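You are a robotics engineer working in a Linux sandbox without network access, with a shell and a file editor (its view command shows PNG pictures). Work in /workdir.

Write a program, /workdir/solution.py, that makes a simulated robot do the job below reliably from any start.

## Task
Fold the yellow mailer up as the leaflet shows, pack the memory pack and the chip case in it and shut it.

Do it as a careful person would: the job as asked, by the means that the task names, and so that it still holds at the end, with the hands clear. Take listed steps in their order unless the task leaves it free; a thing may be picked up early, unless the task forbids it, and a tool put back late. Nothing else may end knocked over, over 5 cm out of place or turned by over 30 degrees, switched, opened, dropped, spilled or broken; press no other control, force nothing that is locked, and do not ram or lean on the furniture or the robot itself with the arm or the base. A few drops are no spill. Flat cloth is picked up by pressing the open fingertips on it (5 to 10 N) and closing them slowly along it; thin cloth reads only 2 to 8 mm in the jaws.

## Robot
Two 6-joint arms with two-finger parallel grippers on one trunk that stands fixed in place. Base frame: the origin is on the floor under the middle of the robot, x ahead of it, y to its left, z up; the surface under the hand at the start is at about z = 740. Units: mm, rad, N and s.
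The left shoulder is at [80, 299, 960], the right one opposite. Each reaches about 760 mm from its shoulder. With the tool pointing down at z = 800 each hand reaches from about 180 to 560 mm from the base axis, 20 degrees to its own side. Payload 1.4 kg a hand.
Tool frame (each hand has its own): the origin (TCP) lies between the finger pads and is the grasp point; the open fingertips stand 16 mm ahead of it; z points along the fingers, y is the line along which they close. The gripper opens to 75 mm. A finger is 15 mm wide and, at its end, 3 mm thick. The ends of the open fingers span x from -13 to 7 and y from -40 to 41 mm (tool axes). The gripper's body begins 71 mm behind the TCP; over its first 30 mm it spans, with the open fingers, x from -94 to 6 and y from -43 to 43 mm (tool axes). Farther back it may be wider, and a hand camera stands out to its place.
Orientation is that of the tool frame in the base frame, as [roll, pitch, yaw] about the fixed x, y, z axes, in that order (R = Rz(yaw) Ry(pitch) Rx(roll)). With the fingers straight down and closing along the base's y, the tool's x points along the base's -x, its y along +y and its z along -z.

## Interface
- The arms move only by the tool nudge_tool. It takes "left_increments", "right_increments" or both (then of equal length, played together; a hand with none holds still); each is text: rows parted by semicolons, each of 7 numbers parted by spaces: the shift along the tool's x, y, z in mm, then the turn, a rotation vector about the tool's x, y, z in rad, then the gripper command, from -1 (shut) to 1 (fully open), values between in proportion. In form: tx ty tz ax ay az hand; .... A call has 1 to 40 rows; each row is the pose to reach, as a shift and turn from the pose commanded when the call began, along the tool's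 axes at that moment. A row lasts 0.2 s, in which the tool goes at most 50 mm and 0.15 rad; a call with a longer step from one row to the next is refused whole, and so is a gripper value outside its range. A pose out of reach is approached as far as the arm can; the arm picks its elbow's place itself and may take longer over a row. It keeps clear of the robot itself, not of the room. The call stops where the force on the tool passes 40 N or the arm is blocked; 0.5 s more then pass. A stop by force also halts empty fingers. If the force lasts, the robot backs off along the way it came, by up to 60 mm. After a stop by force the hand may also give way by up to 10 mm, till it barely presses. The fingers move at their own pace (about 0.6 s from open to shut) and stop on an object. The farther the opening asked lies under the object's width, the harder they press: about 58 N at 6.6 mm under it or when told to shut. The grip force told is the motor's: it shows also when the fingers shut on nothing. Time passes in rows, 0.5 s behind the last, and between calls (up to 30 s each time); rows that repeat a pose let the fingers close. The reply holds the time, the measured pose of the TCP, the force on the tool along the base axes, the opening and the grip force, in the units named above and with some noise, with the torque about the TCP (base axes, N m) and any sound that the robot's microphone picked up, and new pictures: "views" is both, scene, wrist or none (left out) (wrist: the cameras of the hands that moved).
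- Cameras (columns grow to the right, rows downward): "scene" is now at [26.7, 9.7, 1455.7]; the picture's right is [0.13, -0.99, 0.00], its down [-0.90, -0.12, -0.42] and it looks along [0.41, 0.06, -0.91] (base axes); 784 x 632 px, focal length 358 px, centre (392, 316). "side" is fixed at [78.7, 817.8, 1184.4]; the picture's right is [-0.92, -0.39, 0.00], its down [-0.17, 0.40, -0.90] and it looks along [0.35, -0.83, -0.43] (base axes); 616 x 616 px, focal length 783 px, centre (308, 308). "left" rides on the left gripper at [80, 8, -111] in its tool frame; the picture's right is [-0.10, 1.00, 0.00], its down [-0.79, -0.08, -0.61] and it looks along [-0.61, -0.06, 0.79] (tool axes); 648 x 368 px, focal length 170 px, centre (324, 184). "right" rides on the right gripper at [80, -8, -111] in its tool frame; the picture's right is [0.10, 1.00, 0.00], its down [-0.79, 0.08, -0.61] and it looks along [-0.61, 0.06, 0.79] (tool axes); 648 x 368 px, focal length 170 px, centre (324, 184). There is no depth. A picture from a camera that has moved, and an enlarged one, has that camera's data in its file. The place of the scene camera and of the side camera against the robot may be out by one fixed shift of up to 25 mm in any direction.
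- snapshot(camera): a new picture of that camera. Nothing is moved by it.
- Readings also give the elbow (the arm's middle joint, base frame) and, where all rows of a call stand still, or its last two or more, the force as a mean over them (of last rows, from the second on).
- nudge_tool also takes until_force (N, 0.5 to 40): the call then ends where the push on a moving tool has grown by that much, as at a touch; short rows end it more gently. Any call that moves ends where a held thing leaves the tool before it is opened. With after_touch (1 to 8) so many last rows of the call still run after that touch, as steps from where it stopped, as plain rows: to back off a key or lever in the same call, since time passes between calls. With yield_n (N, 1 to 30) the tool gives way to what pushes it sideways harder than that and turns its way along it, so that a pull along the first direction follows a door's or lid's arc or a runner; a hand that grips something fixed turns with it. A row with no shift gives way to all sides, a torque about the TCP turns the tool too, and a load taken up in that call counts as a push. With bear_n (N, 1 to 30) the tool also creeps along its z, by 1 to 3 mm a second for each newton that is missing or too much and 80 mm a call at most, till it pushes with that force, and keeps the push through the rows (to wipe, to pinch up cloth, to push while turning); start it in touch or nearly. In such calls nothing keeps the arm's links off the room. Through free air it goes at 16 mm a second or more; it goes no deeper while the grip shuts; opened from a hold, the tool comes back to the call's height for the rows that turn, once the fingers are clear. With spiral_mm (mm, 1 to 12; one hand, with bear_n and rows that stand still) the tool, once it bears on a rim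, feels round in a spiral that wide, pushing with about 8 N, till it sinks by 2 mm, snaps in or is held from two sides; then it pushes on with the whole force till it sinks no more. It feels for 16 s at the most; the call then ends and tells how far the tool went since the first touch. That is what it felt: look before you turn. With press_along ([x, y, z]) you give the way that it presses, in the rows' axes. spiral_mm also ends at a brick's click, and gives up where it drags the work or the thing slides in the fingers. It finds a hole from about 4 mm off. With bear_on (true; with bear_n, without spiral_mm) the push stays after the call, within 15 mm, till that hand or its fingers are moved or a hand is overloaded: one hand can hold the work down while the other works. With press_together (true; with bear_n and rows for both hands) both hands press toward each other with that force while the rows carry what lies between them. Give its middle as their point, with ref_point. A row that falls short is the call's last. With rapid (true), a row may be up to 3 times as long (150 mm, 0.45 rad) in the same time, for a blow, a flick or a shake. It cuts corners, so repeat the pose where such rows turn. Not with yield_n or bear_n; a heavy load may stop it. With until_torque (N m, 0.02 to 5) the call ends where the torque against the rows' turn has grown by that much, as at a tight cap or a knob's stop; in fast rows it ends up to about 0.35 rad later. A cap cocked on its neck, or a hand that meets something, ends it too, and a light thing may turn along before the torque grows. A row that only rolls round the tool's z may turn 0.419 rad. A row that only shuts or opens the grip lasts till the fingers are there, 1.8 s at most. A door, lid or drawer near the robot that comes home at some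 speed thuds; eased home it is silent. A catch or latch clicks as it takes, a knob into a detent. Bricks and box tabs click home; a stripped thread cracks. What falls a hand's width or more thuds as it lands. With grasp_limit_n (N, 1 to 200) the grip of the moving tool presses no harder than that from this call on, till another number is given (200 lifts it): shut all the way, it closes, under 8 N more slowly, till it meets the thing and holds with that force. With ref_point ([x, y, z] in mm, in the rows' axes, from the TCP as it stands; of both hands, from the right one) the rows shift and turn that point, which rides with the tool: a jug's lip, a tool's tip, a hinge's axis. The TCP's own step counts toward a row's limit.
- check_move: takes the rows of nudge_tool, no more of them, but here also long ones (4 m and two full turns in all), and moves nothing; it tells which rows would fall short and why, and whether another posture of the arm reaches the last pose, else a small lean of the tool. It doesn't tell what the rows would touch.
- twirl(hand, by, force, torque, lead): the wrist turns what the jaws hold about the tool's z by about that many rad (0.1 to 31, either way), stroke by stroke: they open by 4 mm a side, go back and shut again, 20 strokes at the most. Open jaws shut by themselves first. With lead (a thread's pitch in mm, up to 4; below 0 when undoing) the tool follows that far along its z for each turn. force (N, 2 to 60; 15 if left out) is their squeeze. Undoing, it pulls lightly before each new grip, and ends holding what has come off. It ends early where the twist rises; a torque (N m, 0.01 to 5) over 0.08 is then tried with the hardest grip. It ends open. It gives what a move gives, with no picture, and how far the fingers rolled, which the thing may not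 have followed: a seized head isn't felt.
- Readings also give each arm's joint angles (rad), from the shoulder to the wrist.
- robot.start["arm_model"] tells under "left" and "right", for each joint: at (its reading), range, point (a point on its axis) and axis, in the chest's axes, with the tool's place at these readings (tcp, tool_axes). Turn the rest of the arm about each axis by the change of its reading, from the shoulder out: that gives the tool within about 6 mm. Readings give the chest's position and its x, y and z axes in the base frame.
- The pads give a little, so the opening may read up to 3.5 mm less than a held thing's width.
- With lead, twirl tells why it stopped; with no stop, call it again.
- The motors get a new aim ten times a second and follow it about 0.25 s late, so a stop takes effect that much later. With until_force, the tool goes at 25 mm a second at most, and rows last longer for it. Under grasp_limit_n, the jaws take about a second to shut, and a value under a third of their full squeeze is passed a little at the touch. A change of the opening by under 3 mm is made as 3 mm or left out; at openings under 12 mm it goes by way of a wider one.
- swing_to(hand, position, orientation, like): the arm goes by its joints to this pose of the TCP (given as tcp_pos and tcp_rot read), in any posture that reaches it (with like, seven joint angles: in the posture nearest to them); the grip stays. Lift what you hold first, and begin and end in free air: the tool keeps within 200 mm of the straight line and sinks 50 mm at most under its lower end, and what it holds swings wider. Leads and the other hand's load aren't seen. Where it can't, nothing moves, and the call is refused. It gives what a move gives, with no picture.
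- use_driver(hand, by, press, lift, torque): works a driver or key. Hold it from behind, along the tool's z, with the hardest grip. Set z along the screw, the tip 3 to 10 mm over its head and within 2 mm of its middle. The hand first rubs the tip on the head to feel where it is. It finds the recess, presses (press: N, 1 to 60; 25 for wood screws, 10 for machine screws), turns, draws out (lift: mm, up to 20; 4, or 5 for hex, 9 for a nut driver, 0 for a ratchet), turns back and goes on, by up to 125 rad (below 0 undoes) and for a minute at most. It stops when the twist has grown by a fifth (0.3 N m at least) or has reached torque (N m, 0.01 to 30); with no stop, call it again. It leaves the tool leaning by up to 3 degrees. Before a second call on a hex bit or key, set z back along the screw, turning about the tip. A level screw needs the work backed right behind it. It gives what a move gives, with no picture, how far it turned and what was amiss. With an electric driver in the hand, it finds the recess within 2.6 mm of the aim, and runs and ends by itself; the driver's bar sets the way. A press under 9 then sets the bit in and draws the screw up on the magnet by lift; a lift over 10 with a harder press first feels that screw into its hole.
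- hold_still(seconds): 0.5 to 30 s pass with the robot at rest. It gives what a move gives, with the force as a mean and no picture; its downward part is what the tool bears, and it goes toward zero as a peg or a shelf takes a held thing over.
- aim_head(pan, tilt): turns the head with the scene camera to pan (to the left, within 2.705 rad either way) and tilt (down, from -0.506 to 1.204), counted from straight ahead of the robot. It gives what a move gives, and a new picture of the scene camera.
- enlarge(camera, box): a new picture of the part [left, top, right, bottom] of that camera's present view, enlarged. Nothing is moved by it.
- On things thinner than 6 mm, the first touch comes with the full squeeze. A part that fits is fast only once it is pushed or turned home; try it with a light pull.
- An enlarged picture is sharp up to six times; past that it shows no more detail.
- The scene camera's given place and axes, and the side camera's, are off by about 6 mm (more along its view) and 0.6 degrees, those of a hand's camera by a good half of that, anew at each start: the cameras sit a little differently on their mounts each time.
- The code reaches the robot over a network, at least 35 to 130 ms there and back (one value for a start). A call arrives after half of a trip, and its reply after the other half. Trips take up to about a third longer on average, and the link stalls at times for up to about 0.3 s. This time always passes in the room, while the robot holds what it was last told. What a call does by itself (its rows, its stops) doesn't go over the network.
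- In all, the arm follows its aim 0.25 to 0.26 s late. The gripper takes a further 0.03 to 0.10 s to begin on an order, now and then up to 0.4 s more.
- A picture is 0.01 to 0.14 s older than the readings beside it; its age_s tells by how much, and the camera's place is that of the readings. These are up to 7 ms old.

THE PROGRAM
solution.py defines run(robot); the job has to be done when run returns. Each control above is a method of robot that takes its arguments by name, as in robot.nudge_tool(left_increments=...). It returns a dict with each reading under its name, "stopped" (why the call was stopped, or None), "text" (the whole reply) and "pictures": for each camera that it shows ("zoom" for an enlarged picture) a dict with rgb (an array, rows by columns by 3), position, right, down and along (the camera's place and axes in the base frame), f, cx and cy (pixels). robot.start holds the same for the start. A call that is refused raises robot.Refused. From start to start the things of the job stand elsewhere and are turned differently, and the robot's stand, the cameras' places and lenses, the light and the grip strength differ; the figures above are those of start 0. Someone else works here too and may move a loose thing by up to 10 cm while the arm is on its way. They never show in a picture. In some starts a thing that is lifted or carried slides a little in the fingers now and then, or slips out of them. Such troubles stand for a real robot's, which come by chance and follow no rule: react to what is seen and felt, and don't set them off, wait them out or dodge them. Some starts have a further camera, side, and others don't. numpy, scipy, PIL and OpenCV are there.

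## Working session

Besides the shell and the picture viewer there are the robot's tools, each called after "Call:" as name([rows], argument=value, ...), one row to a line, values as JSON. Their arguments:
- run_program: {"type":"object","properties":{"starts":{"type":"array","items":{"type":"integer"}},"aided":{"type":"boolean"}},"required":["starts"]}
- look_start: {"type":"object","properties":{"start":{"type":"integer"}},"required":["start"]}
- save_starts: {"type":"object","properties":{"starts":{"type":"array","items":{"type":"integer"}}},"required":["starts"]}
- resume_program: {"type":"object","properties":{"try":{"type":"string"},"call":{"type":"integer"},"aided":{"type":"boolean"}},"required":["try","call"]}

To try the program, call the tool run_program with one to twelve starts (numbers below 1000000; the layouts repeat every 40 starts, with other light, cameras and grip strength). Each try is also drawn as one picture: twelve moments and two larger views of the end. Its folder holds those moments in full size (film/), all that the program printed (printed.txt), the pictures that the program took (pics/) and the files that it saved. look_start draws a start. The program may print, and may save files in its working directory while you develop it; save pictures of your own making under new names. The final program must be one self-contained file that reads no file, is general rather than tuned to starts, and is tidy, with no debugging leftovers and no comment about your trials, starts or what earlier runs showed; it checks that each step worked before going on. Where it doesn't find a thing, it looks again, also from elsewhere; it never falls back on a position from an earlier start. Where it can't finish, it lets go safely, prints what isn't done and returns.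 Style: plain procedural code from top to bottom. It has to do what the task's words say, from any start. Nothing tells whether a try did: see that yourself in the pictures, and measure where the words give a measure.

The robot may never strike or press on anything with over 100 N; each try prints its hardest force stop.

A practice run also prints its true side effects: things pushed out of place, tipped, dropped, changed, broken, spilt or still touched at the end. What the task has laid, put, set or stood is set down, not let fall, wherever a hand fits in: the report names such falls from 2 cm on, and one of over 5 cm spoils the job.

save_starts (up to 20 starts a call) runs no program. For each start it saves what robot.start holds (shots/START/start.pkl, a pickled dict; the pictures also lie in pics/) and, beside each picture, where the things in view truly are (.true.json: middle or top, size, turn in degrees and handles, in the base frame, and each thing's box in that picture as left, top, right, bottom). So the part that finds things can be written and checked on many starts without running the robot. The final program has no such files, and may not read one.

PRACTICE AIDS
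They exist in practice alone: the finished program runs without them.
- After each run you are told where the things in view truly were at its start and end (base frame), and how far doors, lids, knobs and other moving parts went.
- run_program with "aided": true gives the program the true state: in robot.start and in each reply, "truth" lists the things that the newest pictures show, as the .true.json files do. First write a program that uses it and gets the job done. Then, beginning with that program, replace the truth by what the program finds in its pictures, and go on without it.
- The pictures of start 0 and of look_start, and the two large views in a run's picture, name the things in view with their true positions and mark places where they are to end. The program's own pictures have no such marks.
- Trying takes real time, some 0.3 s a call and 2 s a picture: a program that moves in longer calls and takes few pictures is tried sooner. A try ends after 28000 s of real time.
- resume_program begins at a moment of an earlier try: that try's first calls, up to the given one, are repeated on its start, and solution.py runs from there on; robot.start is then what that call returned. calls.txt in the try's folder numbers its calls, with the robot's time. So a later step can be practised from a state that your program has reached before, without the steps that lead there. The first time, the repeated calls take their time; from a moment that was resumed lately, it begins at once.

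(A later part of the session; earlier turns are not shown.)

```bash
cd /workdir; cat dev/a_base.py dev/util.py
```

```text
import re

import cv2
import numpy as np
from scipy.ndimage import map_coordinates
from scipy.optimize import least_squares
from scipy.spatial.transform import Rotation

# ---------------------------------------------------------------- geometry

HANDS = ("left", "right")
TABLE_Z = 740.0
CARD = 2.8
OPEN, SHUT = 1.0, -1.0

arms = {}    # per hand: kinematics, calibration and the state of its command
world = {}   # the robot, the scene camera's correction and what is known of the mailer


class Trouble(Exception):
    """A step did not work and cannot be mended."""


def unit(v):
    return np.asarray(v, float) / np.linalg.norm(v)


def pose(position, rotation=np.eye(3)):
    T = np.eye(4)
    T[:3, :3] = rotation
    T[:3, 3] = position
    return T


def spin(rotvec):
    return cv2.Rodrigues(np.asarray(rotvec, float))[0]


def rotvec(rotation):
    return Rotation.from_matrix(rotation).as_rotvec()


def twist(x):
    return pose(x[:3], spin(x[3:6]))


def about(point, axis, angle):
    R = spin(np.asarray(axis, float) * angle)
    return pose(point - R @ point, R)


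def flat_pose(x, y, yaw):
    return twist([x, y, TABLE_Z + CARD / 2, 0, 0, yaw])


def yaw_of(T):
    return np.arctan2(T[1, 0], T[0, 0])


def inverse(T):
    return pose(-T[:3, :3].T @ T[:3, 3], T[:3, :3].T)


def carry(T, points):
    return np.asarray(points, float) @ T[:3, :3].T + T[:3, 3]


def gap(A, B):
    """The shift and turn that lead from B to A."""
    return np.r_[A[:3, 3] - B[:3, 3], rotvec(A[:3, :3] @ B[:3, :3].T)]


def blend(A, B, t):
    d = gap(B, A) * t
    return pose(A[:3, 3] + d[:3], spin(d[3:]) @ A[:3, :3])


# ---------------------------------------------------------------- arms
# A hand's pose is that of its fingertips' end, with the tool's axes.

JOINTS = [0, 1, 3, 4, 5, 6]
TIP = pose([0.5, 0, 16])
# Joint friction: a joint moves only while its command leads it by this much (rad).
FRICTION = np.array([7.0, 16.5, 16.0, 15.0, 14.5, 14.0]) / 1000
FRICTION_AT_REACH = np.array([0.0, 15.0, 0.0, 0.0, 0.0, 0.0]) / 1000
SAG = np.array([0.0, -3.2, -3.2, -0.6, -1.0, 0.5]) / 1000
STIFFNESS = np.array([80.0, 80.0, 80.0, 10.0, 10.0, 10.0]) * 1000    # N mm / rad
NO_PUSH = np.zeros(6)


def joint_chain(arm, q):
    """The TCP's pose at these joint angles, and its Jacobian."""
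    T = np.eye(4)
    axes, points = [], []
    for axis, point, angle in zip(arm["axes"], arm["points"], q - arm["at"]):
        axes.append(T[:3, :3] @ axis)
        points.append(carry(T, point))
        T = T @ about(point, axis, angle)
    T = T @ arm["tcp"]
    return T, np.vstack([np.cross(axes, T[:3, 3] - points).T, np.transpose(axes)])


def solve_chain(arm, T, q):
    """Joint angles near q that put the TCP at T, or None."""
    weight = np.array([1, 1, 1, 300, 300, 300])
    for _ in range(60):
        now, jacobian = joint_chain(arm, q)
        error = gap(T, now) * weight
        if np.abs(error).max() < 0.02:
            return q
        jacobian = jacobian * weight[:, None]
        step = np.linalg.solve(jacobian.T @ jacobian + 4 * np.eye(6), jacobian.T @ error)
        q = q + step * min(1, 0.3 / np.abs(step).max())
    return None


def tip_at(arm, q):
    """Where the fingertips truly are at these joint readings."""
    return arm["base"] @ joint_chain(arm, q + arm["offsets"])[0] @ TIP


def joints_for(arm, T, q):
    """The joint readings near q at which the fingertips truly are at T, or None out of reach."""
    q = solve_chain(arm, inverse(arm["base"]) @ T @ inverse(TIP), q + arm["offsets"])
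    if q is None:
        return None
    q = q - arm["offsets"]
    if np.any(q < arm["range"][:, 0] + 0.04) or np.any(q > arm["range"][:, 1] - 0.04) or q[2] < 0.3:
        return None
    return q


def tip(hand):
    return tip_at(arms[hand], arms[hand]["q"])


def take_readings(reply):
    for hand, arm in arms.items():
        if hand + "_tcp_pos" in reply:
            read = pose(reply[hand + "_tcp_pos"], Rotation.from_euler("xyz", reply[hand + "_tcp_rot"]).as_matrix())
            rough = np.array(reply[hand + "_joint angles"])[JOINTS]
            q = solve_chain(arm, read, rough)
            arm.update(q=rough if q is None else q, gap=reply[hand + "_finger_gap"])
    return reply


def set_up_arms(robot):
    start = robot.start
    world.update(robot=robot, clicks=0)
    chest = pose(start["chest position"], Rotation.from_matrix(np.transpose(start["chest axes"])).as_matrix())
    for hand, side in zip(HANDS, (1, -1)):
        model = start["arm_model"][hand]
        camera_axes = [[-0.098 * side, -0.787, -0.609], [0.995, -0.077 * side, -0.06 * side], [0, -0.612, 0.791]]
        bracket = inverse(TIP) @ pose([80.4, 7.8 * side, -111], Rotation.from_matrix(camera_axes).as_matrix())
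        arms[hand] = dict(
            axes=np.array([chest[:3, :3] @ unit(model["axis"][j]) for j in JOINTS]),
            points=carry(chest, model["point"])[JOINTS],
            at=np.array(model["at"])[JOINTS],
            range=np.array(model["range"])[JOINTS],
            tcp=chest @ pose(model["tcp"], Rotation.from_matrix(np.transpose(model["tool_axes"])).as_matrix()),
            bracket=bracket, mount=bracket, base=np.eye(4), offsets=np.zeros(6), sightings=[], touches=[],
            slack=np.zeros(6), trim=np.zeros(6), push=NO_PUSH, grip=OPEN)
    take_readings(start)
    for arm in arms.values():
        arm.update(goal=arm["q"], command=np.r_[arm["q"], OPEN])


def commanded_step(hand, start, end):
    return inverse(joint_chain(arms[hand], start[:6])[0]) @ joint_chain(arms[hand], end[:6])[0]


def in_short_steps(rows):
    """These rows (per hand, six joint angles and the gripper command), with more put between where steps are long."""
    last, short = {hand: arms[hand]["command"] for hand in rows[0]}, []
    for row in rows:
        steps = [commanded_step(hand, last[hand], row[hand]) for hand in row]
        parts = int(max(max(np.linalg.norm(T[:3, 3]) / 46, np.linalg.norm(rotvec(T[:3, :3])) / 0.14) for T in steps)) + 1
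        short += [{hand: last[hand] + (row[hand] - last[hand]) * (k + 1) / parts for hand in row} for k in range(parts)]
        last = row
    return short


def send(rows, carrying, options):
    """Send rows to the robot in as few calls as it takes."""
    while rows:
        rows = in_short_steps(rows)
        texts, taken = {hand: [] for hand in rows[0]}, 0
        for row in rows[:40]:
            moves = {hand: commanded_step(hand, arms[hand]["command"], row[hand]) for hand in row}
            if any(np.linalg.norm(rotvec(T[:3, :3])) > 2.4 for T in moves.values()):
                break
            for hand, T in moves.items():
                texts[hand].append(" ".join("%.5f" % x for x in (*T[:3, 3], *rotvec(T[:3, :3]), row[hand][6])))
            taken += 1
        reply = take_readings(world["robot"].nudge_tool(
            **{hand + "_increments": ";".join(text) for hand, text in texts.items()}, **options))
        world["clicks"] += len(re.findall(r"heard:.*click", reply["text"]))
        if reply["stopped"] or "out of reach" in reply["text"]:
            # A stop sets the command of both arms back to where they are.
            standing = {hand: arm["command"] for hand, arm in arms.items()}
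            lost = re.search(r"row (\d+).*held thing left", reply["text"])
            row = rows[int(lost[1]) - 1 if lost else 0]
            for hand, arm in arms.items():
                arm["command"] = np.r_[arm["q"], row.get(hand, standing[hand])[6]]
            if carrying or not lost:
                for arm in arms.values():
                    arm.update(goal=arm["q"], slack=np.zeros(6), trim=np.zeros(6), push=NO_PUSH)
                raise Trouble("the arms were stopped: %s" % reply["stopped"])
            rows = [{**standing, **row} for row in rows[min(int(lost[1]), len(rows) - 1):]]
        else:
            for hand, command in rows[taken - 1].items():
                arms[hand]["command"] = command
            rows = rows[taken:]
    return reply


def play(paths, grips={}, rest=1, carrying=False, **options):
    """Run joint paths (per hand, one entry a row), leading each joint by its friction and by the push wanted."""
    rows = [{} for _ in range(max(len(path) for path in paths.values()) + rest)]
    for hand, path in paths.items():
        arm = arms[hand]
        arm["grip"] = grips.get(hand, arm["grip"])
        for row, (q, push, *jaws) in zip(rows, path + [path[-1]] * len(rows)):
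            arm["slack"] = np.clip(arm["slack"] + (q - arm["goal"]) / 0.002, -1, 1)
            arm.update(goal=q, push=push, grip=jaws[0] if jaws else arm["grip"])
            T, jacobian = joint_chain(arm, q + arm["offsets"])
            torque = jacobian.T @ np.r_[push[:3], push[3:] + np.cross(T[:3, :3] @ TIP[:3, 3], push[:3])]
            friction = (FRICTION + FRICTION_AT_REACH * np.sin(q[1])) * arm["slack"]
            row[hand] = np.r_[q + SAG + arm["trim"] + friction + torque / STIFFNESS, arm["grip"]]
    return send(rows, carrying, options)


def straight(hand, poses, speed):
    """The joint path that takes the fingertips straight through these poses at this speed (mm/s).

    A pose may come with the push to give there, and with the gripper command to reach there."""
    arm = arms[hand]
    q, path = arm["goal"], []
    last, last_push, last_jaws = tip_at(arm, q), arm["push"], arm["grip"]
    for step in poses:
        T, push, *jaws = step if isinstance(step, tuple) else (step, NO_PUSH)
        d = gap(T, last)
        length = max(np.linalg.norm(d[:3]), 150 * np.linalg.norm(d[3:]), 2 * np.linalg.norm(push[:3] - last_push[:3]))
        count = int(length / (0.2 * speed)) + 1
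        for t in np.arange(1, count + 1) / count:
            q = joints_for(arm, blend(last, T, t), q)
            if q is None:
                raise Trouble("the %s hand cannot reach %s" % (hand, np.round(T[:3, 3])))
            path.append((q, last_push + (push - last_push) * t, *[last_jaws + (j - last_jaws) * t for j in jaws]))
        last, last_push, last_jaws = T, push, jaws[0] if jaws else last_jaws
    return path


def move(speed=120, grips={}, **poses):
    """Move one hand or both, each through its list of poses."""
    return play({hand: straight(hand, way, speed) for hand, way in poses.items()}, grips)


def swing(grips={}, **poses):
    """Move one hand or both to a pose by the joints; for free air only."""
    paths = {}
    for hand, T in poses.items():
        arm = arms[hand]
        q = joints_for(arm, T, np.array([0.3, 0.6, 1.5, 0.8, 1.57, 0.0]))
        if q is None:
            raise Trouble("the %s hand cannot reach %s" % (hand, np.round(T[:3, 3])))
        count = int(np.max(np.abs(q - arm["goal"]) / [0.08, 0.08, 0.1, 0.12, 0.12, 0.12])) + 2
        paths[hand] = [(step, NO_PUSH) for step in np.linspace(arm["goal"], q, count + 1)[1:]]
    return play(paths, grips)


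def settle(*hands, within=0.8):
    """Bring hands that are in free air exactly to where they were sent."""
    for _ in range(4):
        off = [h for h in hands if np.linalg.norm(gap(tip_at(arms[h], arms[h]["goal"]), tip(h))[:3]) > within]
        if not off:
            return
        for hand in off:
            arm = arms[hand]
            error = arm["goal"] - arm["q"]
            back = (error * arm["slack"] < 0.001) & (np.abs(error) > 0.0015)
            arm["trim"] = np.where(back, 0.5 * error, arm["trim"] + error)
            arm["slack"] = np.where(back, 0.85 * np.sign(error), arm["slack"])
        play({hand: [(arms[hand]["goal"], NO_PUSH)] for hand in off})


def grip(force=200, **grips):
    return play({hand: [(arms[hand]["goal"], arms[hand]["push"])] for hand in grips}, grips, rest=3, grasp_limit_n=force)
# dev-only helpers: exec'd after the library parts
import pickle,os,sys,time
np.set_printoptions(precision=1,suppress=True,linewidth=200)
def hold(p,z,x):
    z=unit(z);x=unit(np.asarray(x,float)-z*(z@np.asarray(x,float)));return pose(p,np.c_[x,np.cross(z,x),z])
def lean(deg,az):
    "finger direction when the hand leans deg toward azimuth az (box frame: 0 = +u, 90 = back)"
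    a,b=np.radians([deg,az]);return -np.array([np.sin(a)*np.cos(b),np.sin(a)*np.sin(b),np.cos(a)])
def azi(az): return np.array([np.cos(np.radians(az)),np.sin(np.radians(az)),0])
class Spy:
    def __init__(s,r,n=0): s.r=r;s.n=n;s.start=r.start;s.Refused=r.Refused;s.last=None;s.truth={}
    def __getattr__(s,k):
        f=getattr(s.r,k)
        def g(**kw):
            o=f(**kw);s.n+=1;s.last=o
            for t in o.get('truth',[]): s.truth[t['name'].replace('yellow mailer','').strip()]=t
            if k=='nudge_tool':
                s.move=o
                ex=[l for l in o['text'].split('\n') if not l.startswith(('clock','left_','right_','left joints','right joints','chest','head'))]
                if ex: print('   call',s.n,ex)
            return o
        return g
def save(name):
    R=world['robot'];w={k:v for k,v in world.items() if k!='robot'}
    pickle.dump((arms,w,R.n,{k:v for k,v in R.start.items()}),open(f'ck_{name}.pkl','wb'));print('checkpoint',name,'call',R.n)
def load(robot,path):
    a,w,n,st=pickle.load(open('/workdir/runs/'+path,'rb'));arms.update(a);world.update(w);world['robot']=Spy(robot,n);world['robot'].start=st
    world.setdefault('clicks',0)
    for a in arms.values(): a['push']=np.r_[a.get('push',NO_PUSH),0,0,0][:6];a['command']=np.r_[a['command'][:6],a['grip']]
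    return world['robot']
def report(*hs):
    for h in hs:
        a=arms[h];B=inverse(world['box']);m=world['robot'].move
        print('   ',h,'goal',(B@tip_at(a,a['goal']))[:3,3],'is',(B@tip(h))[:3,3],'F',B[:3,:3]@m[h+'_contact_force'],'f',B[:3,:3]@felt(h),'gap',a['gap'],'clr %d'%clearance(arms['left']['q'],arms['right']['q']))
def truth(cam='side',zoom=True,show=None,size=170):
    R=world['robot'];R.truth={}
    if zoom:
        p=R.start['pictures'][cam] if cam=='side' else world['scene']
        c=world['box'][:3,3]+[20,0,50];zoom_on(cam,p,inverse(reported_camera(p)),c+size*np.array([[1,0,0],[-1,0,0],[0,1,0],[0,-1,0],[0,0,.6]]),0)
    else: R.snapshot(camera=cam)
    sh=lambda n:''.join(w[0] for w in n.split()) if n!='lid' else n
    t=R.truth.get('')
    print('  T%d'%R.n,(t['centre'],t['yaw'],t['tilt']) if t else '',' '.join('%s=%g'%(sh(n),t['now']) for n,t in sorted(R.truth.items()) if 'now' in t and abs(t['now'])>.4))
def mirror(T): return np.diag([-1.,1,1,1])@T@np.diag([1.,-1,1,1])
def hand_pts(hand,gapmm):
    "spheres in the fingertip frame"
    s=1 if hand=='left' else -1;S=[]
    for sg in(1,-1):
        for z,x0,th in[(-1.5,-4,3),(-8,-10,3.5),(-16,-19,4.5),(-26,-28,5.5),(-36,-37,8),(-46,-47,12),(-56,-58,15),(-66,-88,18),(-75,-88,19)]:
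            for x in np.linspace(x0,5.5-th/2,max(2,int((5-x0)/8)+1)): S.append((x,sg*(gapmm/2+th/2),z,th/2))
    for x in np.linspace(-78,-4,5):
        for y in(-33,-11,11,33): S.append((x,y,-97,12))
    S+=[(-44,0,-125,30),(-44,0,-150,30),(-85,0,-125,14),(88,8*s,-137,18)]+[(x,5*s,-145,7) for x in(0,20,40,60)]
    return np.array(S,float)
def spheres(hand,q,gapmm=None):
    a=arms[hand];T=np.eye(4);P=[];A=[]
    for ax,pt,an in zip(a['axes'],a['points'],q-a['at']):
        P.append(carry(T,pt));A.append(T[:3,:3]@ax);T=T@about(pt,ax,an)
    T=T@a['tcp']@TIP
    h=hand_pts(hand,(a['grip']+1)*37.5 if gapmm is None else gapmm);S=[(*p,r) for p,r in zip(carry(T,h[:,:3]),h[:,3])]
    W=P[4]-A[4]*((P[4]-P[3])@A[4]);o=unit(P[4]-W)
    S+=[(*(W+o*55),33),(*(W+o*68),28),(*W,32),(*(W+T[:3,2]*30),30),(*P[3],38),(*((P[3]+W)/2),33)]
    S+=[(*(P[3]+(P[2]-P[3])*t+[0,0,35*t]),36) for t in np.linspace(.15,1,7)]
    return np.array(S)
def clearance(ql,qr,gl=None,gr=None):
    a=spheres('left',ql,gl);b=spheres('right',qr,gr)
    return (np.linalg.norm(a[:,None,:3]-b[None,:,:3],axis=2)-a[:,None,3]-b[None,:,3]).min()
def base_clear(h,q):
    s=spheres(h,q);d=np.maximum(np.c_[s[:,0]-BASE[0],s[:,2]-BASE[1],BASE[2]-s[:,2]],0);return (np.linalg.norm(d,axis=1)-s[:,3]).min()
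BASE=(153,837,795)
def closeup(p,size=25,cam='side'):
    R=world['robot'];R.truth={};pic=R.start['pictures'][cam] if cam=='side' else world['scene']
    if cam+' cam' not in world:
        C=reported_camera(pic);T=fit_blank(snapshot(cam),inverse(C)@world['box'],(25,18,12,8,4,3,2));world[cam+' cam']=C if T is None else world['box']@inverse(T)
    z=zoom_on(cam,pic,inverse(world[cam+' cam']),carry(world['box'],np.array(p)+size*np.vstack([np.eye(3),-np.eye(3)])),0)
    sh=lambda n:''.join(w[0] for w in n.split()) if n!='lid' else n
    print('  Z%d'%R.n,' '.join('%s=%g'%(sh(n),t['now']) for n,t in sorted(R.truth.items()) if 'now' in t and abs(t['now'])>1.5 and not(84<t['now']<94 and sh(n) in world.get('quiet',''))),*([R.truth['']['centre'][:2],R.truth['']['yaw'],R.truth['']['tilt']] if '' in R.truth else []))
    return z
def fb(*f,at=(0,0,0)): R=world['box'][:3,:3];return np.r_[R@np.array(f,float),R@np.cross(at,f)]
def felt(h):
    a=arms[h];T,J=joint_chain(a,a['q']+a['offsets']);r=T[:3,:3]@TIP[:3,3];Jt=J[:3]+np.cross(J[3:].T,r).T
    e=(a['command'][:6]-a['q']-SAG-0.7*(FRICTION+FRICTION_AT_REACH*np.sin(a['q'][1]))*a['slack'])/FRICTION
    return np.linalg.lstsq(Jt.T/(STIFFNESS*FRICTION)[:,None],e,rcond=None)[0]
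def truebox():
    sys.path.insert(0,'/workdir/dev');import vis0
    R=world['robot'];R.truth={};R.snapshot(camera='scene');R.snapshot(camera='side') if 'side' in R.start['pictures'] else 0
    B=vis0.truepose(list(R.truth.values()));print('  box',B[:3,3],'%.1f'%np.degrees(yaw_of(B)),'moved',(inverse(world['box'])@B)[:2,3],'%.1f'%np.degrees(yaw_of(inverse(world['box'])@B)));return B
def H(p,ln=0,az=0,cam=-90): return world['box']@hold(p,lean(ln,az),azi(cam))
def relax(*hs):
    for h in hs:
        a=arms[h];a['goal']=a['q'];a['slack']=np.zeros(6)
def up(d=40,*hs,**kw):
    move(**{h:[pose([0,0,d])@tip_at(arms[h],arms[h]['goal'])] for h in hs},**kw)
def drag(goal,N=12,speed=50,ln=10,az=45,uu=125,g=SHUT,cam=-90):
    B=world['box']
    P=dict(left=np.array([-uu,0,1.4]),right=np.array([uu,0,1.4]))
    T={h:H(P[h],ln,-180+az if h=='left' else -az,-180-cam if h=='left' else cam) for h in HANDS}
    move(grips=dict(left=g,right=g),**{h:[pose([0,0,40])@T[h],pose([0,0,10])@T[h]] for h in HANDS})
    move(30,**{h:[T[h],(T[h],fb(0,0,-N))] for h in HANDS})
    way={h:[] for h in HANDS}
    for t in (.1,1):
        for h in HANDS:
            p=carry(blend(B,goal,t),P[h]);d=unit(p-carry(blend(B,goal,t-.01),P[h]))
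            way[h].append((pose(p,T[h][:3,:3]),np.r_[.6*N*d+[0,0,-N],0,0,0]))
    move(speed,**way)
    relax(*HANDS);up(40,*HANDS)
    world['box']=truebox()
def pin(h,T,N=18,z=40):
    move(**{h:[pose([0,0,z])@T,pose([0,0,8])@T]});move(30,**{h:[T,(T,fb(0,0,-N))]})
def ang(name):
    R=world['robot'];return R.truth[name]['now'] if name in R.truth else None
def VZ(a): a=np.radians(a);return np.array([0,-np.cos(a),np.sin(a)])
def Z(p=(0,0,50),s=150): return closeup(list(p),s)
def G(mm): return mm/37.5-1
def finger(p,ln,az,cam,g,low=True):
    "pose that puts the lower (or upper) finger's pad end at p"
    T=H(p,ln,az,cam);s=np.sign(T[2,1])*(1 if low else -1);return T@pose([0,s*g/2,0])
def insist(*hs,n=3,within=1.5):
    for _ in range(n):
        off=[h for h in hs if np.linalg.norm(gap(tip_at(arms[h],arms[h]['goal']),tip(h))[:3])>within]
        if not off: return
        for h in off: a=arms[h];a['trim']=a['trim']+(a['goal']-a['q'])
        play({h:[(arms[h]['goal'],arms[h]['push'])] for h in off})
def untrim(*hs):
    for h in hs: arms[h]['trim']=np.zeros(6)
def truebox():
    "floor pose from the truth of the parts in view (any folding)"
    R=world['robot'];R.truth={};R.snapshot(camera='scene')
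    if 'side' in R.start['pictures']: R.snapshot(camera='side')
    P={'front wall':(0,-51.5),'back wall':(0,51.5),'left outer wall':(-90.8,0),'right outer wall':(90.8,0)}
    a=[(*P[n],) for n in P if n in R.truth]+[(0,0)];b=[R.truth[n]['pivot'][:2] for n in P if n in R.truth]+[R.truth['']['centre'][:2]]
    y=np.radians(R.truth['']['yaw'])
    f=least_squares(lambda x:np.r_[(carry(flat_pose(*x),np.c_[a,np.zeros(len(a))])[:,:2]-b).ravel(),(x[2]-y)*60],[*b[-1],y])
    B=flat_pose(*f.x);print('  box',B[:3,3],'%.1f'%np.degrees(yaw_of(B)),'tilt',R.truth['']['tilt'],'moved',(inverse(world['box'])@B)[:2,3],'%.1f'%np.degrees(yaw_of(inverse(world['box'])@B)),'res %.1f'%np.abs(f.fun).max());return B
TN={'front':'front wall','back':'back wall','lid':'lid','tuck':'tuck flap'}
for _h in HANDS: TN.update({_h+' front ear':_h+' front ear',_h+' back ear':_h+' back ear',_h+' wing':_h+' lid wing',_h+' outer':_h+' outer wall',_h+' top':_h+' wall top',_h+' inner':_h+' inner wall'})
def boxclear(T,g,folds,hand='right',n=3):
    "smallest distances of the hand (fingertip pose T, world) to the panels"
    h=hand_pts(hand,g);q=joints_for(arms[hand],T,np.array([0.3,0.6,1.5,0.8,1.57,0.0]))
    if q is not None: w=spheres(hand,q,g)[len(h):];h=np.vstack([h,np.c_[carry(inverse(T),w[:,:3]),w[:,3]]])
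    P=carry(inverse(world['box'])@T,h[:,:3]);out=[]
    for name,M in panel_poses(folds).items():
        p=carry(inverse(M),P);poly=np.array(PANELS[name][3],np.float32)
        d=np.array([max(0,-cv2.pointPolygonTest(poly,(float(a),float(b)),True)) for a,b in p[:,:2]])
        D=np.hypot(d,p[:,2])-h[:,3]-1.4;i=D.argmin();out.append((D[i],name,-h[i,2]))
    D=P[:,2]+1.4-h[:,3];out.append((D.min(),'table',-h[D.argmin(),2]))
    return ' '.join('%s:%d@%d'%(''.join(w[0] for w in nm.split()) if ' ' in nm else nm,d,z) for d,nm,z in sorted(out)[:n])
```

```bash
cd /workdir; cat dev/s2.py dev/s3.py dev/s4.py dev/x2.py
```

```text
OTHER=dict(left='right',right='left');SIDE=dict(left=-1,right=1)
def at(hand,p,ln=0,az=0,cam=-90,push=(0,0,0),pad=0,arm=(0,0,0)):
    "pose and push, given as for the right hand and mirrored for the left; pad: offset along tool y of the point that is placed"
    T=hold(p,lean(ln,az),azi(cam))@pose([0,-pad,0]);f=np.array(push,float);arm=np.array(arm,float)
    if hand=='left': T=mirror(T);f=f*[-1,1,1];arm=arm*[-1,1,1]
    T=world['box']@T;f=world['box'][:3,:3]@f
    return T,np.r_[f,np.cross(T[:3,1]*pad*SIDE[hand]+world['box'][:3,:3]@arm,f)]
def off(hand,step,*d): return pose(world['box'][:3,:3]@(np.array(d,float)*[SIDE[hand],1,1]))@step[0]
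def go(hand,way,speed=120,g=None): return move(speed,{} if g is None else {hand:g},**{hand:way})
def pin_flap(hand,N=18,z=70):
    P=at(hand,[140,-12,1.4],28,0,-90,(0,0,-N))
    go(hand,[off(hand,P,0,0,z),off(hand,P,0,0,8)],g=SHUT);go(hand,[P[0],P],30)
def ZS(p=(0,0,50),s=150):
    R=world['robot'];R.truth={};pic=world['scene'];zoom_on('scene',pic,inverse(reported_camera(pic)),carry(world['box'],np.array(p)+s*np.vstack([np.eye(3),-np.eye(3)])),0)
    sh=lambda n:''.join(w[0] for w in n.split()) if n!='lid' else n
    print('  S%d'%R.n,' '.join('%s=%g'%(sh(n),t['now']) for n,t in sorted(R.truth.items()) if 'now' in t and abs(t['now'])>.2))
def front_ear(h):
    def E(e,f=0,o=6):
        p,d=ear_point(True,e,34,18,o,80);az=np.interp(e,[0,60,120,160],[-28,-12,0,0]);return at(h,p,46,az,az*.5,f*d)
    go(h,[off(h,E(0,o=16),20,0,70),off(h,E(0,o=16),0,0,15)],g=SHUT)
    go(h,[off(h,E(0,o=16),0,0,5)]+[E(e,1.1) for e in(0,15,30,45,60,75,90,105,120,135,150,160)],60);report(h);Z()
    robot_wait(3)
    go(h,[E(e) for e in(140,120,100,85)]+[off(h,E(85),50,0,20)],80);Z()
def back_ear(h):
    def B(e,f=0,o=6):
        p,d=ear_point(False,e,34,22,o,78);return at(h,p,55,np.interp(e,[30,100],[0,-20]),-95,f*d)
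    def C(e,f=0,o=6):
        p,d=ear_point(False,e,34,22,o,78);return at(h,p,np.interp(e,[110,160],[46,38]),np.interp(e,[110,160],[-32,-50]),-18,f*d)
    go(h,[off(h,B(0,o=20),45,-60,20),off(h,B(0,o=20),45,0,10),B(0,o=20)])
    for es in((0,15,30,45),(60,75,90,105)):
        go(h,[B(e,1.1) for e in es],60);report(h);Z()
    go(h,[B(80),B(50),off(h,B(50),45,-10,10),off(h,C(45,o=12),45,-10,10),C(45,o=12)]);Z()
    for es in((60,75,90),(105,120,135),(150,160)):
        go(h,[C(e,1) for e in es],60);report(h);Z()
    robot_wait(3)
    go(h,[C(e) for e in(140,120,100,85)]+[off(h,C(85),50,0,20)],80);Z()
def UZ(a): a=np.radians(a);return np.array([np.cos(a),0,np.sin(a)])
def both(way,speed=120,g=None): return move(speed,{} if g is None else dict(left=g,right=g),**{h:way(h) for h in HANDS})
def nudge_walls(h):
    B=lambda w,f=0:at(h,np.array([76,51.5,0])+32*VZ(180-w)+6*VZ(270-w),58,8,-90,f*VZ(90-w))
    go(h,[off(h,B(48),60,-50,25),off(h,B(48),55,0,10),B(48)],g=SHUT);go(h,[B(60),B(75,.7),B(90,1.2),B(95,1.5)],60);report(h);Z()
    go(h,[B(75),off(h,B(70),60,0,10),off(h,B(70),70,-90,70)]);Z()
    F=lambda w,f=0:at(h,np.array([55,-51.5,0])+48*VZ(w)+4.5*VZ(w-90),20,-10,0,f*VZ(w+90))
    go(h,[off(h,F(48),0,0,45),F(48)]);go(h,[F(60),F(75,.4),F(90,.9),F(95,1.2)],60);report(h);Z()
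    go(h,[F(70),off(h,F(70),0,0,45),off(h,F(70),130,20,45)]);Z()
OUT=np.array([90.8,0,0])
def lift_flaps(N=6):
    g=50
    A=lambda h,a,N,Ft:at(h,OUT+125*UZ(a)+[0,0,-1.4],8+a/5,0,-90,-N*UZ(a+4*min(a/15,1))+Ft*UZ(a+90),-g/2)
    S=lambda h,f=0:at(h,[225,0,-1.4],8,0,-90,(0,0,-f),-g/2)
    both(lambda h:[off(h,S(h),0,0,50),off(h,S(h),0,0,10)],g=G(g))
    both(lambda h:[S(h),S(h,3)],30);report(*HANDS)
    both(lambda h:[A(h,0,N,-3)],30);report(*HANDS);Z()
    both(lambda h:[A(h,0,N,0),A(h,5,N,.4),A(h,10,N,.8),A(h,15,N,1.2),A(h,25,N-.5,1.5),A(h,38,N-1.5,1.5)],70);report(*HANDS);Z()
    both(lambda h:[A(h,28,3,.5),A(h,18,1,0),A(h,15,0,0),off(h,A(h,15,0,0),20,0,0)],70);Z()
def raise_flaps():
    P=lambda h,a,f=0:at(h,OUT+108*UZ(a)+5*UZ(a-90)+[0,-8,0],np.interp(a,[10,90],[52,38]),np.interp(a,[10,90],[-5,-28]),-100,f*UZ(a+90))
    both(lambda h:[off(h,P(h,8),45,0,25),off(h,P(h,8),35,0,3)],g=SHUT)
    for s in((8,20,35),(50,65,80,90)):
        both(lambda h:[P(h,a,1.3*(a>15)) for a in s],60);report(*HANDS);Z()
TOP=np.array([87.5,0,59])
def RA(h,a,f=0): return at(h,OUT+108*UZ(a)+5*UZ(a-90)+[0,-8,0],np.interp(a,[10,90],[52,38]),np.interp(a,[10,90],[-5,-28]),-100,f*UZ(a+90))
def RO(h,b,f=0,g=60):
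    return at(h,TOP+np.interp(b,[170,240],[42,38])*UZ(b)+np.interp(b,[90,130,240,270],[8,5,4,4.8])*UZ(b-90)+[0,-6,0],np.interp(b,[90,170],[38,24]),np.interp(b,[90,170,200],[-28,-65,-88]),np.interp(b,[90,200],[-100,-90]),f*UZ(b+90),g/2)+(G(g),)
def pin_floor(h,N=16):
    P=at(h,[25,-15,1.4],28,-40,-60,(0,0,-N))
    go(h,[off(h,P,40,0,130),off(h,P,10,0,60),off(h,P,0,0,10)],g=SHUT);go(h,[P[0],P],30);report(h)
def follow(h,way,speed=60,gain=.7,show=None):
    "go through the stances one by one, making up for what the load holds the hand back"
    a=arms[h]
    for step in way:
        go(h,[step],speed);a['trim']=np.clip(a['trim']+gain*(a['goal']-a['q']),-TRIM,TRIM)
        if show: report(h);Z(*show)
TRIM=np.array([.04,.04,.04,.12,.12,.05])
def roll(h):
    C=[70*SIDE[h],0,40]
    go(h,[off(h,RA(h,6),45,0,30),off(h,RA(h,6),35,0,6)],g=SHUT)
    go(h,[RA(h,a,1.5*(a>15)) for a in(8,20,35,50,65,80)],60);report(h);Z();save('j0')
    follow(h,[RO(h,b,f,g) for b,f,g in((100,2,0),(120,3,12),(140,3,34),(160,3,56),(180,3,60),(200,3,54),(220,3,46),(238,3,34),(255,2,22))],show=(C,90))
    untrim(h);save('j')
def seat(h):
    C=[70*SIDE[h],0,40]
    S=lambda f:at(h,[87.4,-6,20],22,-90,-90,(0,0,-f))
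    go(h,[S(0)],50);r=grip(20,**{h:SHUT});print(r['text']);report(h);Z(C,80)
    for f in(5,10,15,20,25): go(h,[S(f)],30);report(h);Z(C,80)
    relax(h);go(h,[tip(h)],g=G(35));Z(C,80)
    up(70,h);Z()
def lift_walls(h,N=10):
    o=OTHER[h];g=60;U=np.array([24,0,0])
    L=lambda *f:at(o,[-6,94,1.4],28,45,-30,f)
    pad=lambda p,f=(0,0,0):at(h,p,5,-90,0,f,g/2)
    A=lambda a,N,Ft:pad(U+BACK+161.8*VZ(a)+[0,0,-1.4],N*(-VZ(a+4*min(a/15,1))+[-.04,0,0])+Ft*VZ(a+90))
    T=pad([24,-117,-1.4]);L0=L(0,0,0)
    move(grips={o:SHUT,h:G(g)},**{o:[off(o,L0,0,0,40),off(o,L0,0,0,8)],h:[off(h,T,0,0,40),off(h,T,0,0,8)]})
    move(30,**{o:[L0,L(0,0,-16)],h:[T,pad([24,-117,-1.4],(0,0,-3))]})
    move(30,**{h:[A(0,N,-3)],o:[L(0,-4,-16)]})
    go(h,[A(0,N,0),A(5,N,.8),A(10,N,1.6),A(15,N,2.2),A(25,N,2.2),A(35,N-1,2),A(45,N-2,1.8)],70);Z()
    move(70,**{h:[A(35,5,1),A(25,2,0),A(22,0,0),off(h,A(22,0,0),0,-15,0)],o:[L(0,0,-16)]});Z()
    P=lambda a,w,s=38,f=(0,0,0),arm=(0,0,0):at(h,np.array([45,0,0])+BACK+103*VZ(a)+s*VZ(w),90-w,-90,0,f,0,arm)
    go(h,[off(h,P(16,38),0,-25,35),off(h,P(16,38),0,-25,-5),P(16,38)],g=OPEN)
    grip(**{h:SHUT})
    if arms[h]['gap']<.5: raise Trouble('missed')
    lever=lambda a,w:P(a,w,f=2.1*VZ(a+90))
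    go(h,[lever(30,40),lever(45,46),lever(60,54),lever(76,68),lever(92,84)],60);Z();robot_wait(2)
    go(h,[lever(76,72),lever(62,64),P(52,60)],60)
    go(o,[L0,off(o,L0,15,0,25),off(o,L0,110,10,110)])
    bend=lambda a,w:P(a,w,f=(0,0,-2.9),arm=-103*VZ(a)-38*VZ(w))
    go(h,[bend(40,62),bend(28,66),bend(16,74),bend(8,80),bend(1,90)],60);Z()
    go(o,[pose([330,-300*SIDE[o],900],np.diag([-1.,1,-1]))])
    B=world['box'];goal=flat_pose(380,0,-np.pi/2);way=[]
    for t in np.linspace(.25,1,4): world['box']=blend(B,goal,t);way.append(P(1,90))
    go(h,way+[P(0,90,f=(0,0,-1)),P(0,75),P(0,58,f=(0,0,-1))],80);world['box']=truebox()
    pin_flap(o)
    grip(**{h:G(40)});go(h,[P(0,58,80),off(h,P(0,58,80),120,0,30)]);Z()
def overfold_back(h,a0=42):
    W=lambda a,u,r,d,ln=45,az=0,f=0:at(h,np.array([u,51.5,0])+r*VZ(180-a)+d*VZ(270-a),ln,az,-90,f*VZ(90-a))
    go(h,[off(h,W(a0,165,108,26,58,-10),20,-70,50),W(a0,165,108,26,58,-10)],g=SHUT)
    go(h,[W(a0,58,108,22,58,-10)],80)
    go(h,[W(58,56,108,14,56,-5,.7),W(70,54,108,10,52,0,1),W(85,50,110,7,48,10,1.3),W(100,40,110,7,az=12,f=1.5),W(115,40,105,7,az=12,f=1.7),W(130,40,100,6,az=12,f=2)],60);report(h);Z()
    for f in(4,5.5): go(h,[W(148,40,100,4,az=12,f=f)],40);robot_wait(2);report(h);Z()
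    robot_wait(2);Z()
    go(h,[W(a,40,105,7,az=12) for a in(130,115,100)]+[W(84,50,112,10,az=0),W(84,160,112,10,az=-5)],60);Z()
    go(h,[at(h,[170,-60,130],20,0,-20)])
def overfold_front(h):
    F=lambda w,f=0:at(h,np.array([22,-51.5,0])+48*VZ(w)+4.5*VZ(w-90),20,-10,0,f*VZ(w+90))
    go(h,[off(h,F(35),0,0,60),F(35)],g=SHUT)
    go(h,[F(55),F(75,1),F(90,2),F(105,3),F(120,3.5),F(135,4),F(146,10.5)],60);report(h);Z();robot_wait(4);Z()
    go(h,[F(135,2)]+[F(w) for w in(120,100,80,70)],60);up(60,h);Z()
def roll(h):
    C=[70*SIDE[h],0,40]
    go(h,[off(h,RA(h,6),45,0,30),off(h,RA(h,6),35,0,6)],g=SHUT)
    go(h,[RA(h,a,1.5*(a>15)) for a in(8,20,35,50,65,80)],60);report(h);Z();save('j0')
def RO(h,b,rho,f=0,g=60,drag=0):
    return at(h,TOP+rho*UZ(b)+np.interp(b,[90,130,240,270],[8,5,4,4.8])*UZ(b-90)+[0,-6,0],np.interp(b,[90,170],[38,24]),np.interp(b,[90,170,200],[-28,-65,-88]),np.interp(b,[90,200],[-100,-90]),f*UZ(b+90)+[0,0,-drag],g/2)+(G(g),)
def roll(h):
    C=[70*SIDE[h],0,40]
    go(h,[off(h,RA(h,6),45,0,30),off(h,RA(h,6),35,0,6)],g=SHUT)
    go(h,[RA(h,a,1.5*(a>15)) for a in(8,20,35,50,65,80)],60);report(h);Z()
    follow(h,[RO(h,*x) for x in((100,42,2,0),(120,42,3,12),(140,40,3,30),(160,34,4,48),(180,28,5,50),(200,28,5,48,1),(220,32,4,44,2))]);report(h,OTHER[h]);Z(C,80);untrim(h)
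    go(h,[SE(h,0,16)+(G(40),)],50);report(h);Z(C,80)
def SE(h,f,z): return at(h,[87.4,-6,z],22,-90,-90,(0,0,-f))
def seat(h):
    C=[70*SIDE[h],0,40];n=world.get('clicks',0)
    for i in range(3):
        grip(**{h:G(10)});report(h);Z(C,80)
        go(h,[SE(h,2,6)],20);report(h);Z(C,80)
        if world.get('clicks',0)>n: break
        go(h,[SE(h,0,18)],40)
    go(h,[SE(h,0,14)],40);grip(**{h:G(35)});up(90,h);Z()
def leave_pin(h):
    P=at(h,[25,-15,1.4],28,-40,-60);go(h,[P[0],off(h,P,5,0,30),off(h,P,15,0,80),off(h,P,200,0,130)])
DOWN=np.diag([-1.,1,-1])
def item_pose(name):
    R=world['robot'];R.truth={};R.snapshot(camera='scene');t=R.truth[name];return np.array(t['centre'][:2]),np.radians(t['yaw'])
def pack(h,name,width,ln,along,spot,turn,tilt):
    "item frame: x toward the end on the camera's side, origin under its middle"
    c,yaw=item_pose(name);best=None
    grasp=hold([along,0,3+ln*.08],lean(ln,0),azi(0))
    for k in(0,1):
        T=twist([*c,TABLE_Z,0,0,yaw+k*np.pi])@grasp;q=joints_for(arms[h],pose([0,0,40])@T,Q0)
        if q is not None and(best is None or abs(q[5])<best[0]): best=abs(q[5]),T
    T=best[1];U=lambda d:pose([0,0,d])@T
    swing(**{h:U(70)},grips={h:OPEN});go(h,[U(15)]);settle(h);go(h,[T],40);grip(30,**{h:SHUT});report(h)
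    P=world['box']@pose(spot+np.array([0,0,width/2*np.sin(np.radians(tilt))]),spin([np.radians(tilt),0,0])@spin([0,0,np.radians(turn)]))@grasp,NO_PUSH
    go(h,[U(25)],60);go(h,[U(85)]);swing(**{h:off(h,P,150,-20,85)});go(h,[off(h,P,0,-20,70)]);settle(h);Z()
    go(h,[off(h,P,0,-16,38-spot[2]),off(h,P,0,-3,7)],80);settle(h);go(h,[P[0],(P[0],fb(0,0,-1.5))],20);report(h);Z()
    go(h,[P[0]]);grip(**{h:G(width+8)});go(h,[off(h,P,0,-3,12),off(h,P,0,-16,45),off(h,P,0,-20,70),off(h,P,220,-40,100)]);Z()
    print(world['robot'].truth.get(name))
def packs():
    pack('left','memory pack',36,15,5,np.array([0,7,1.4]),180,16)
    pack('right','chip case',48,30,10,np.array([0,4,17.4]),-90,0)
Q0=np.array([0.3,0.6,1.5,0.8,1.57,0.0])
def pin_items(h,N=14):
    P=at(h,[12,5,34.4],46,-30,-30,(0,0,-N))
    go(h,[off(h,P,60,-25,70),off(h,P,10,-8,40),off(h,P,0,0,10)],g=SHUT);go(h,[P[0],P],30);report(h)
def wing(h,top=152):
    def W(w,f=0,o=4):
        a=np.radians(w);r=np.array([np.cos(a),-np.sin(a),0]);n=np.array([-np.sin(a),-np.cos(a),0]);az=np.interp(w,[0,90,150],[8,0,-12])
        return at(h,np.array([79.2,52,112])+40*r-o*n,62,az,az,f*n)
    swing({h:SHUT},**{h:off(h,W(0,o=14),100,-30,10)});go(h,[off(h,W(0,o=14),45,0,5),W(0,o=14)])
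    for s in((0,15,30),(45,60,75),(90,105,120),(135,top)):
        go(h,[W(w,2.5*(w>0)) for w in s],60);report(h);Z()
    robot_wait(4);Z()
    go(h,[W(w) for w in(135,115,95,80)]+[off(h,W(80),80,0,10)],80);Z()
def leave_items(h):
    P=at(h,[12,5,34.4],46,-30,-30);go(h,[P[0],off(h,P,10,-15,40),off(h,P,40,-45,60),off(h,P,200,-60,80)])
def run(robot):
    robot=load(robot,'074_start3/ck_p.pkl')
    pin_items('left',10.5);wing('right');leave_items('left');world['box']=truebox();save('q')
    pin_items('right',10.5);wing('left');leave_items('right');world['box']=truebox();save('r');Z()
```

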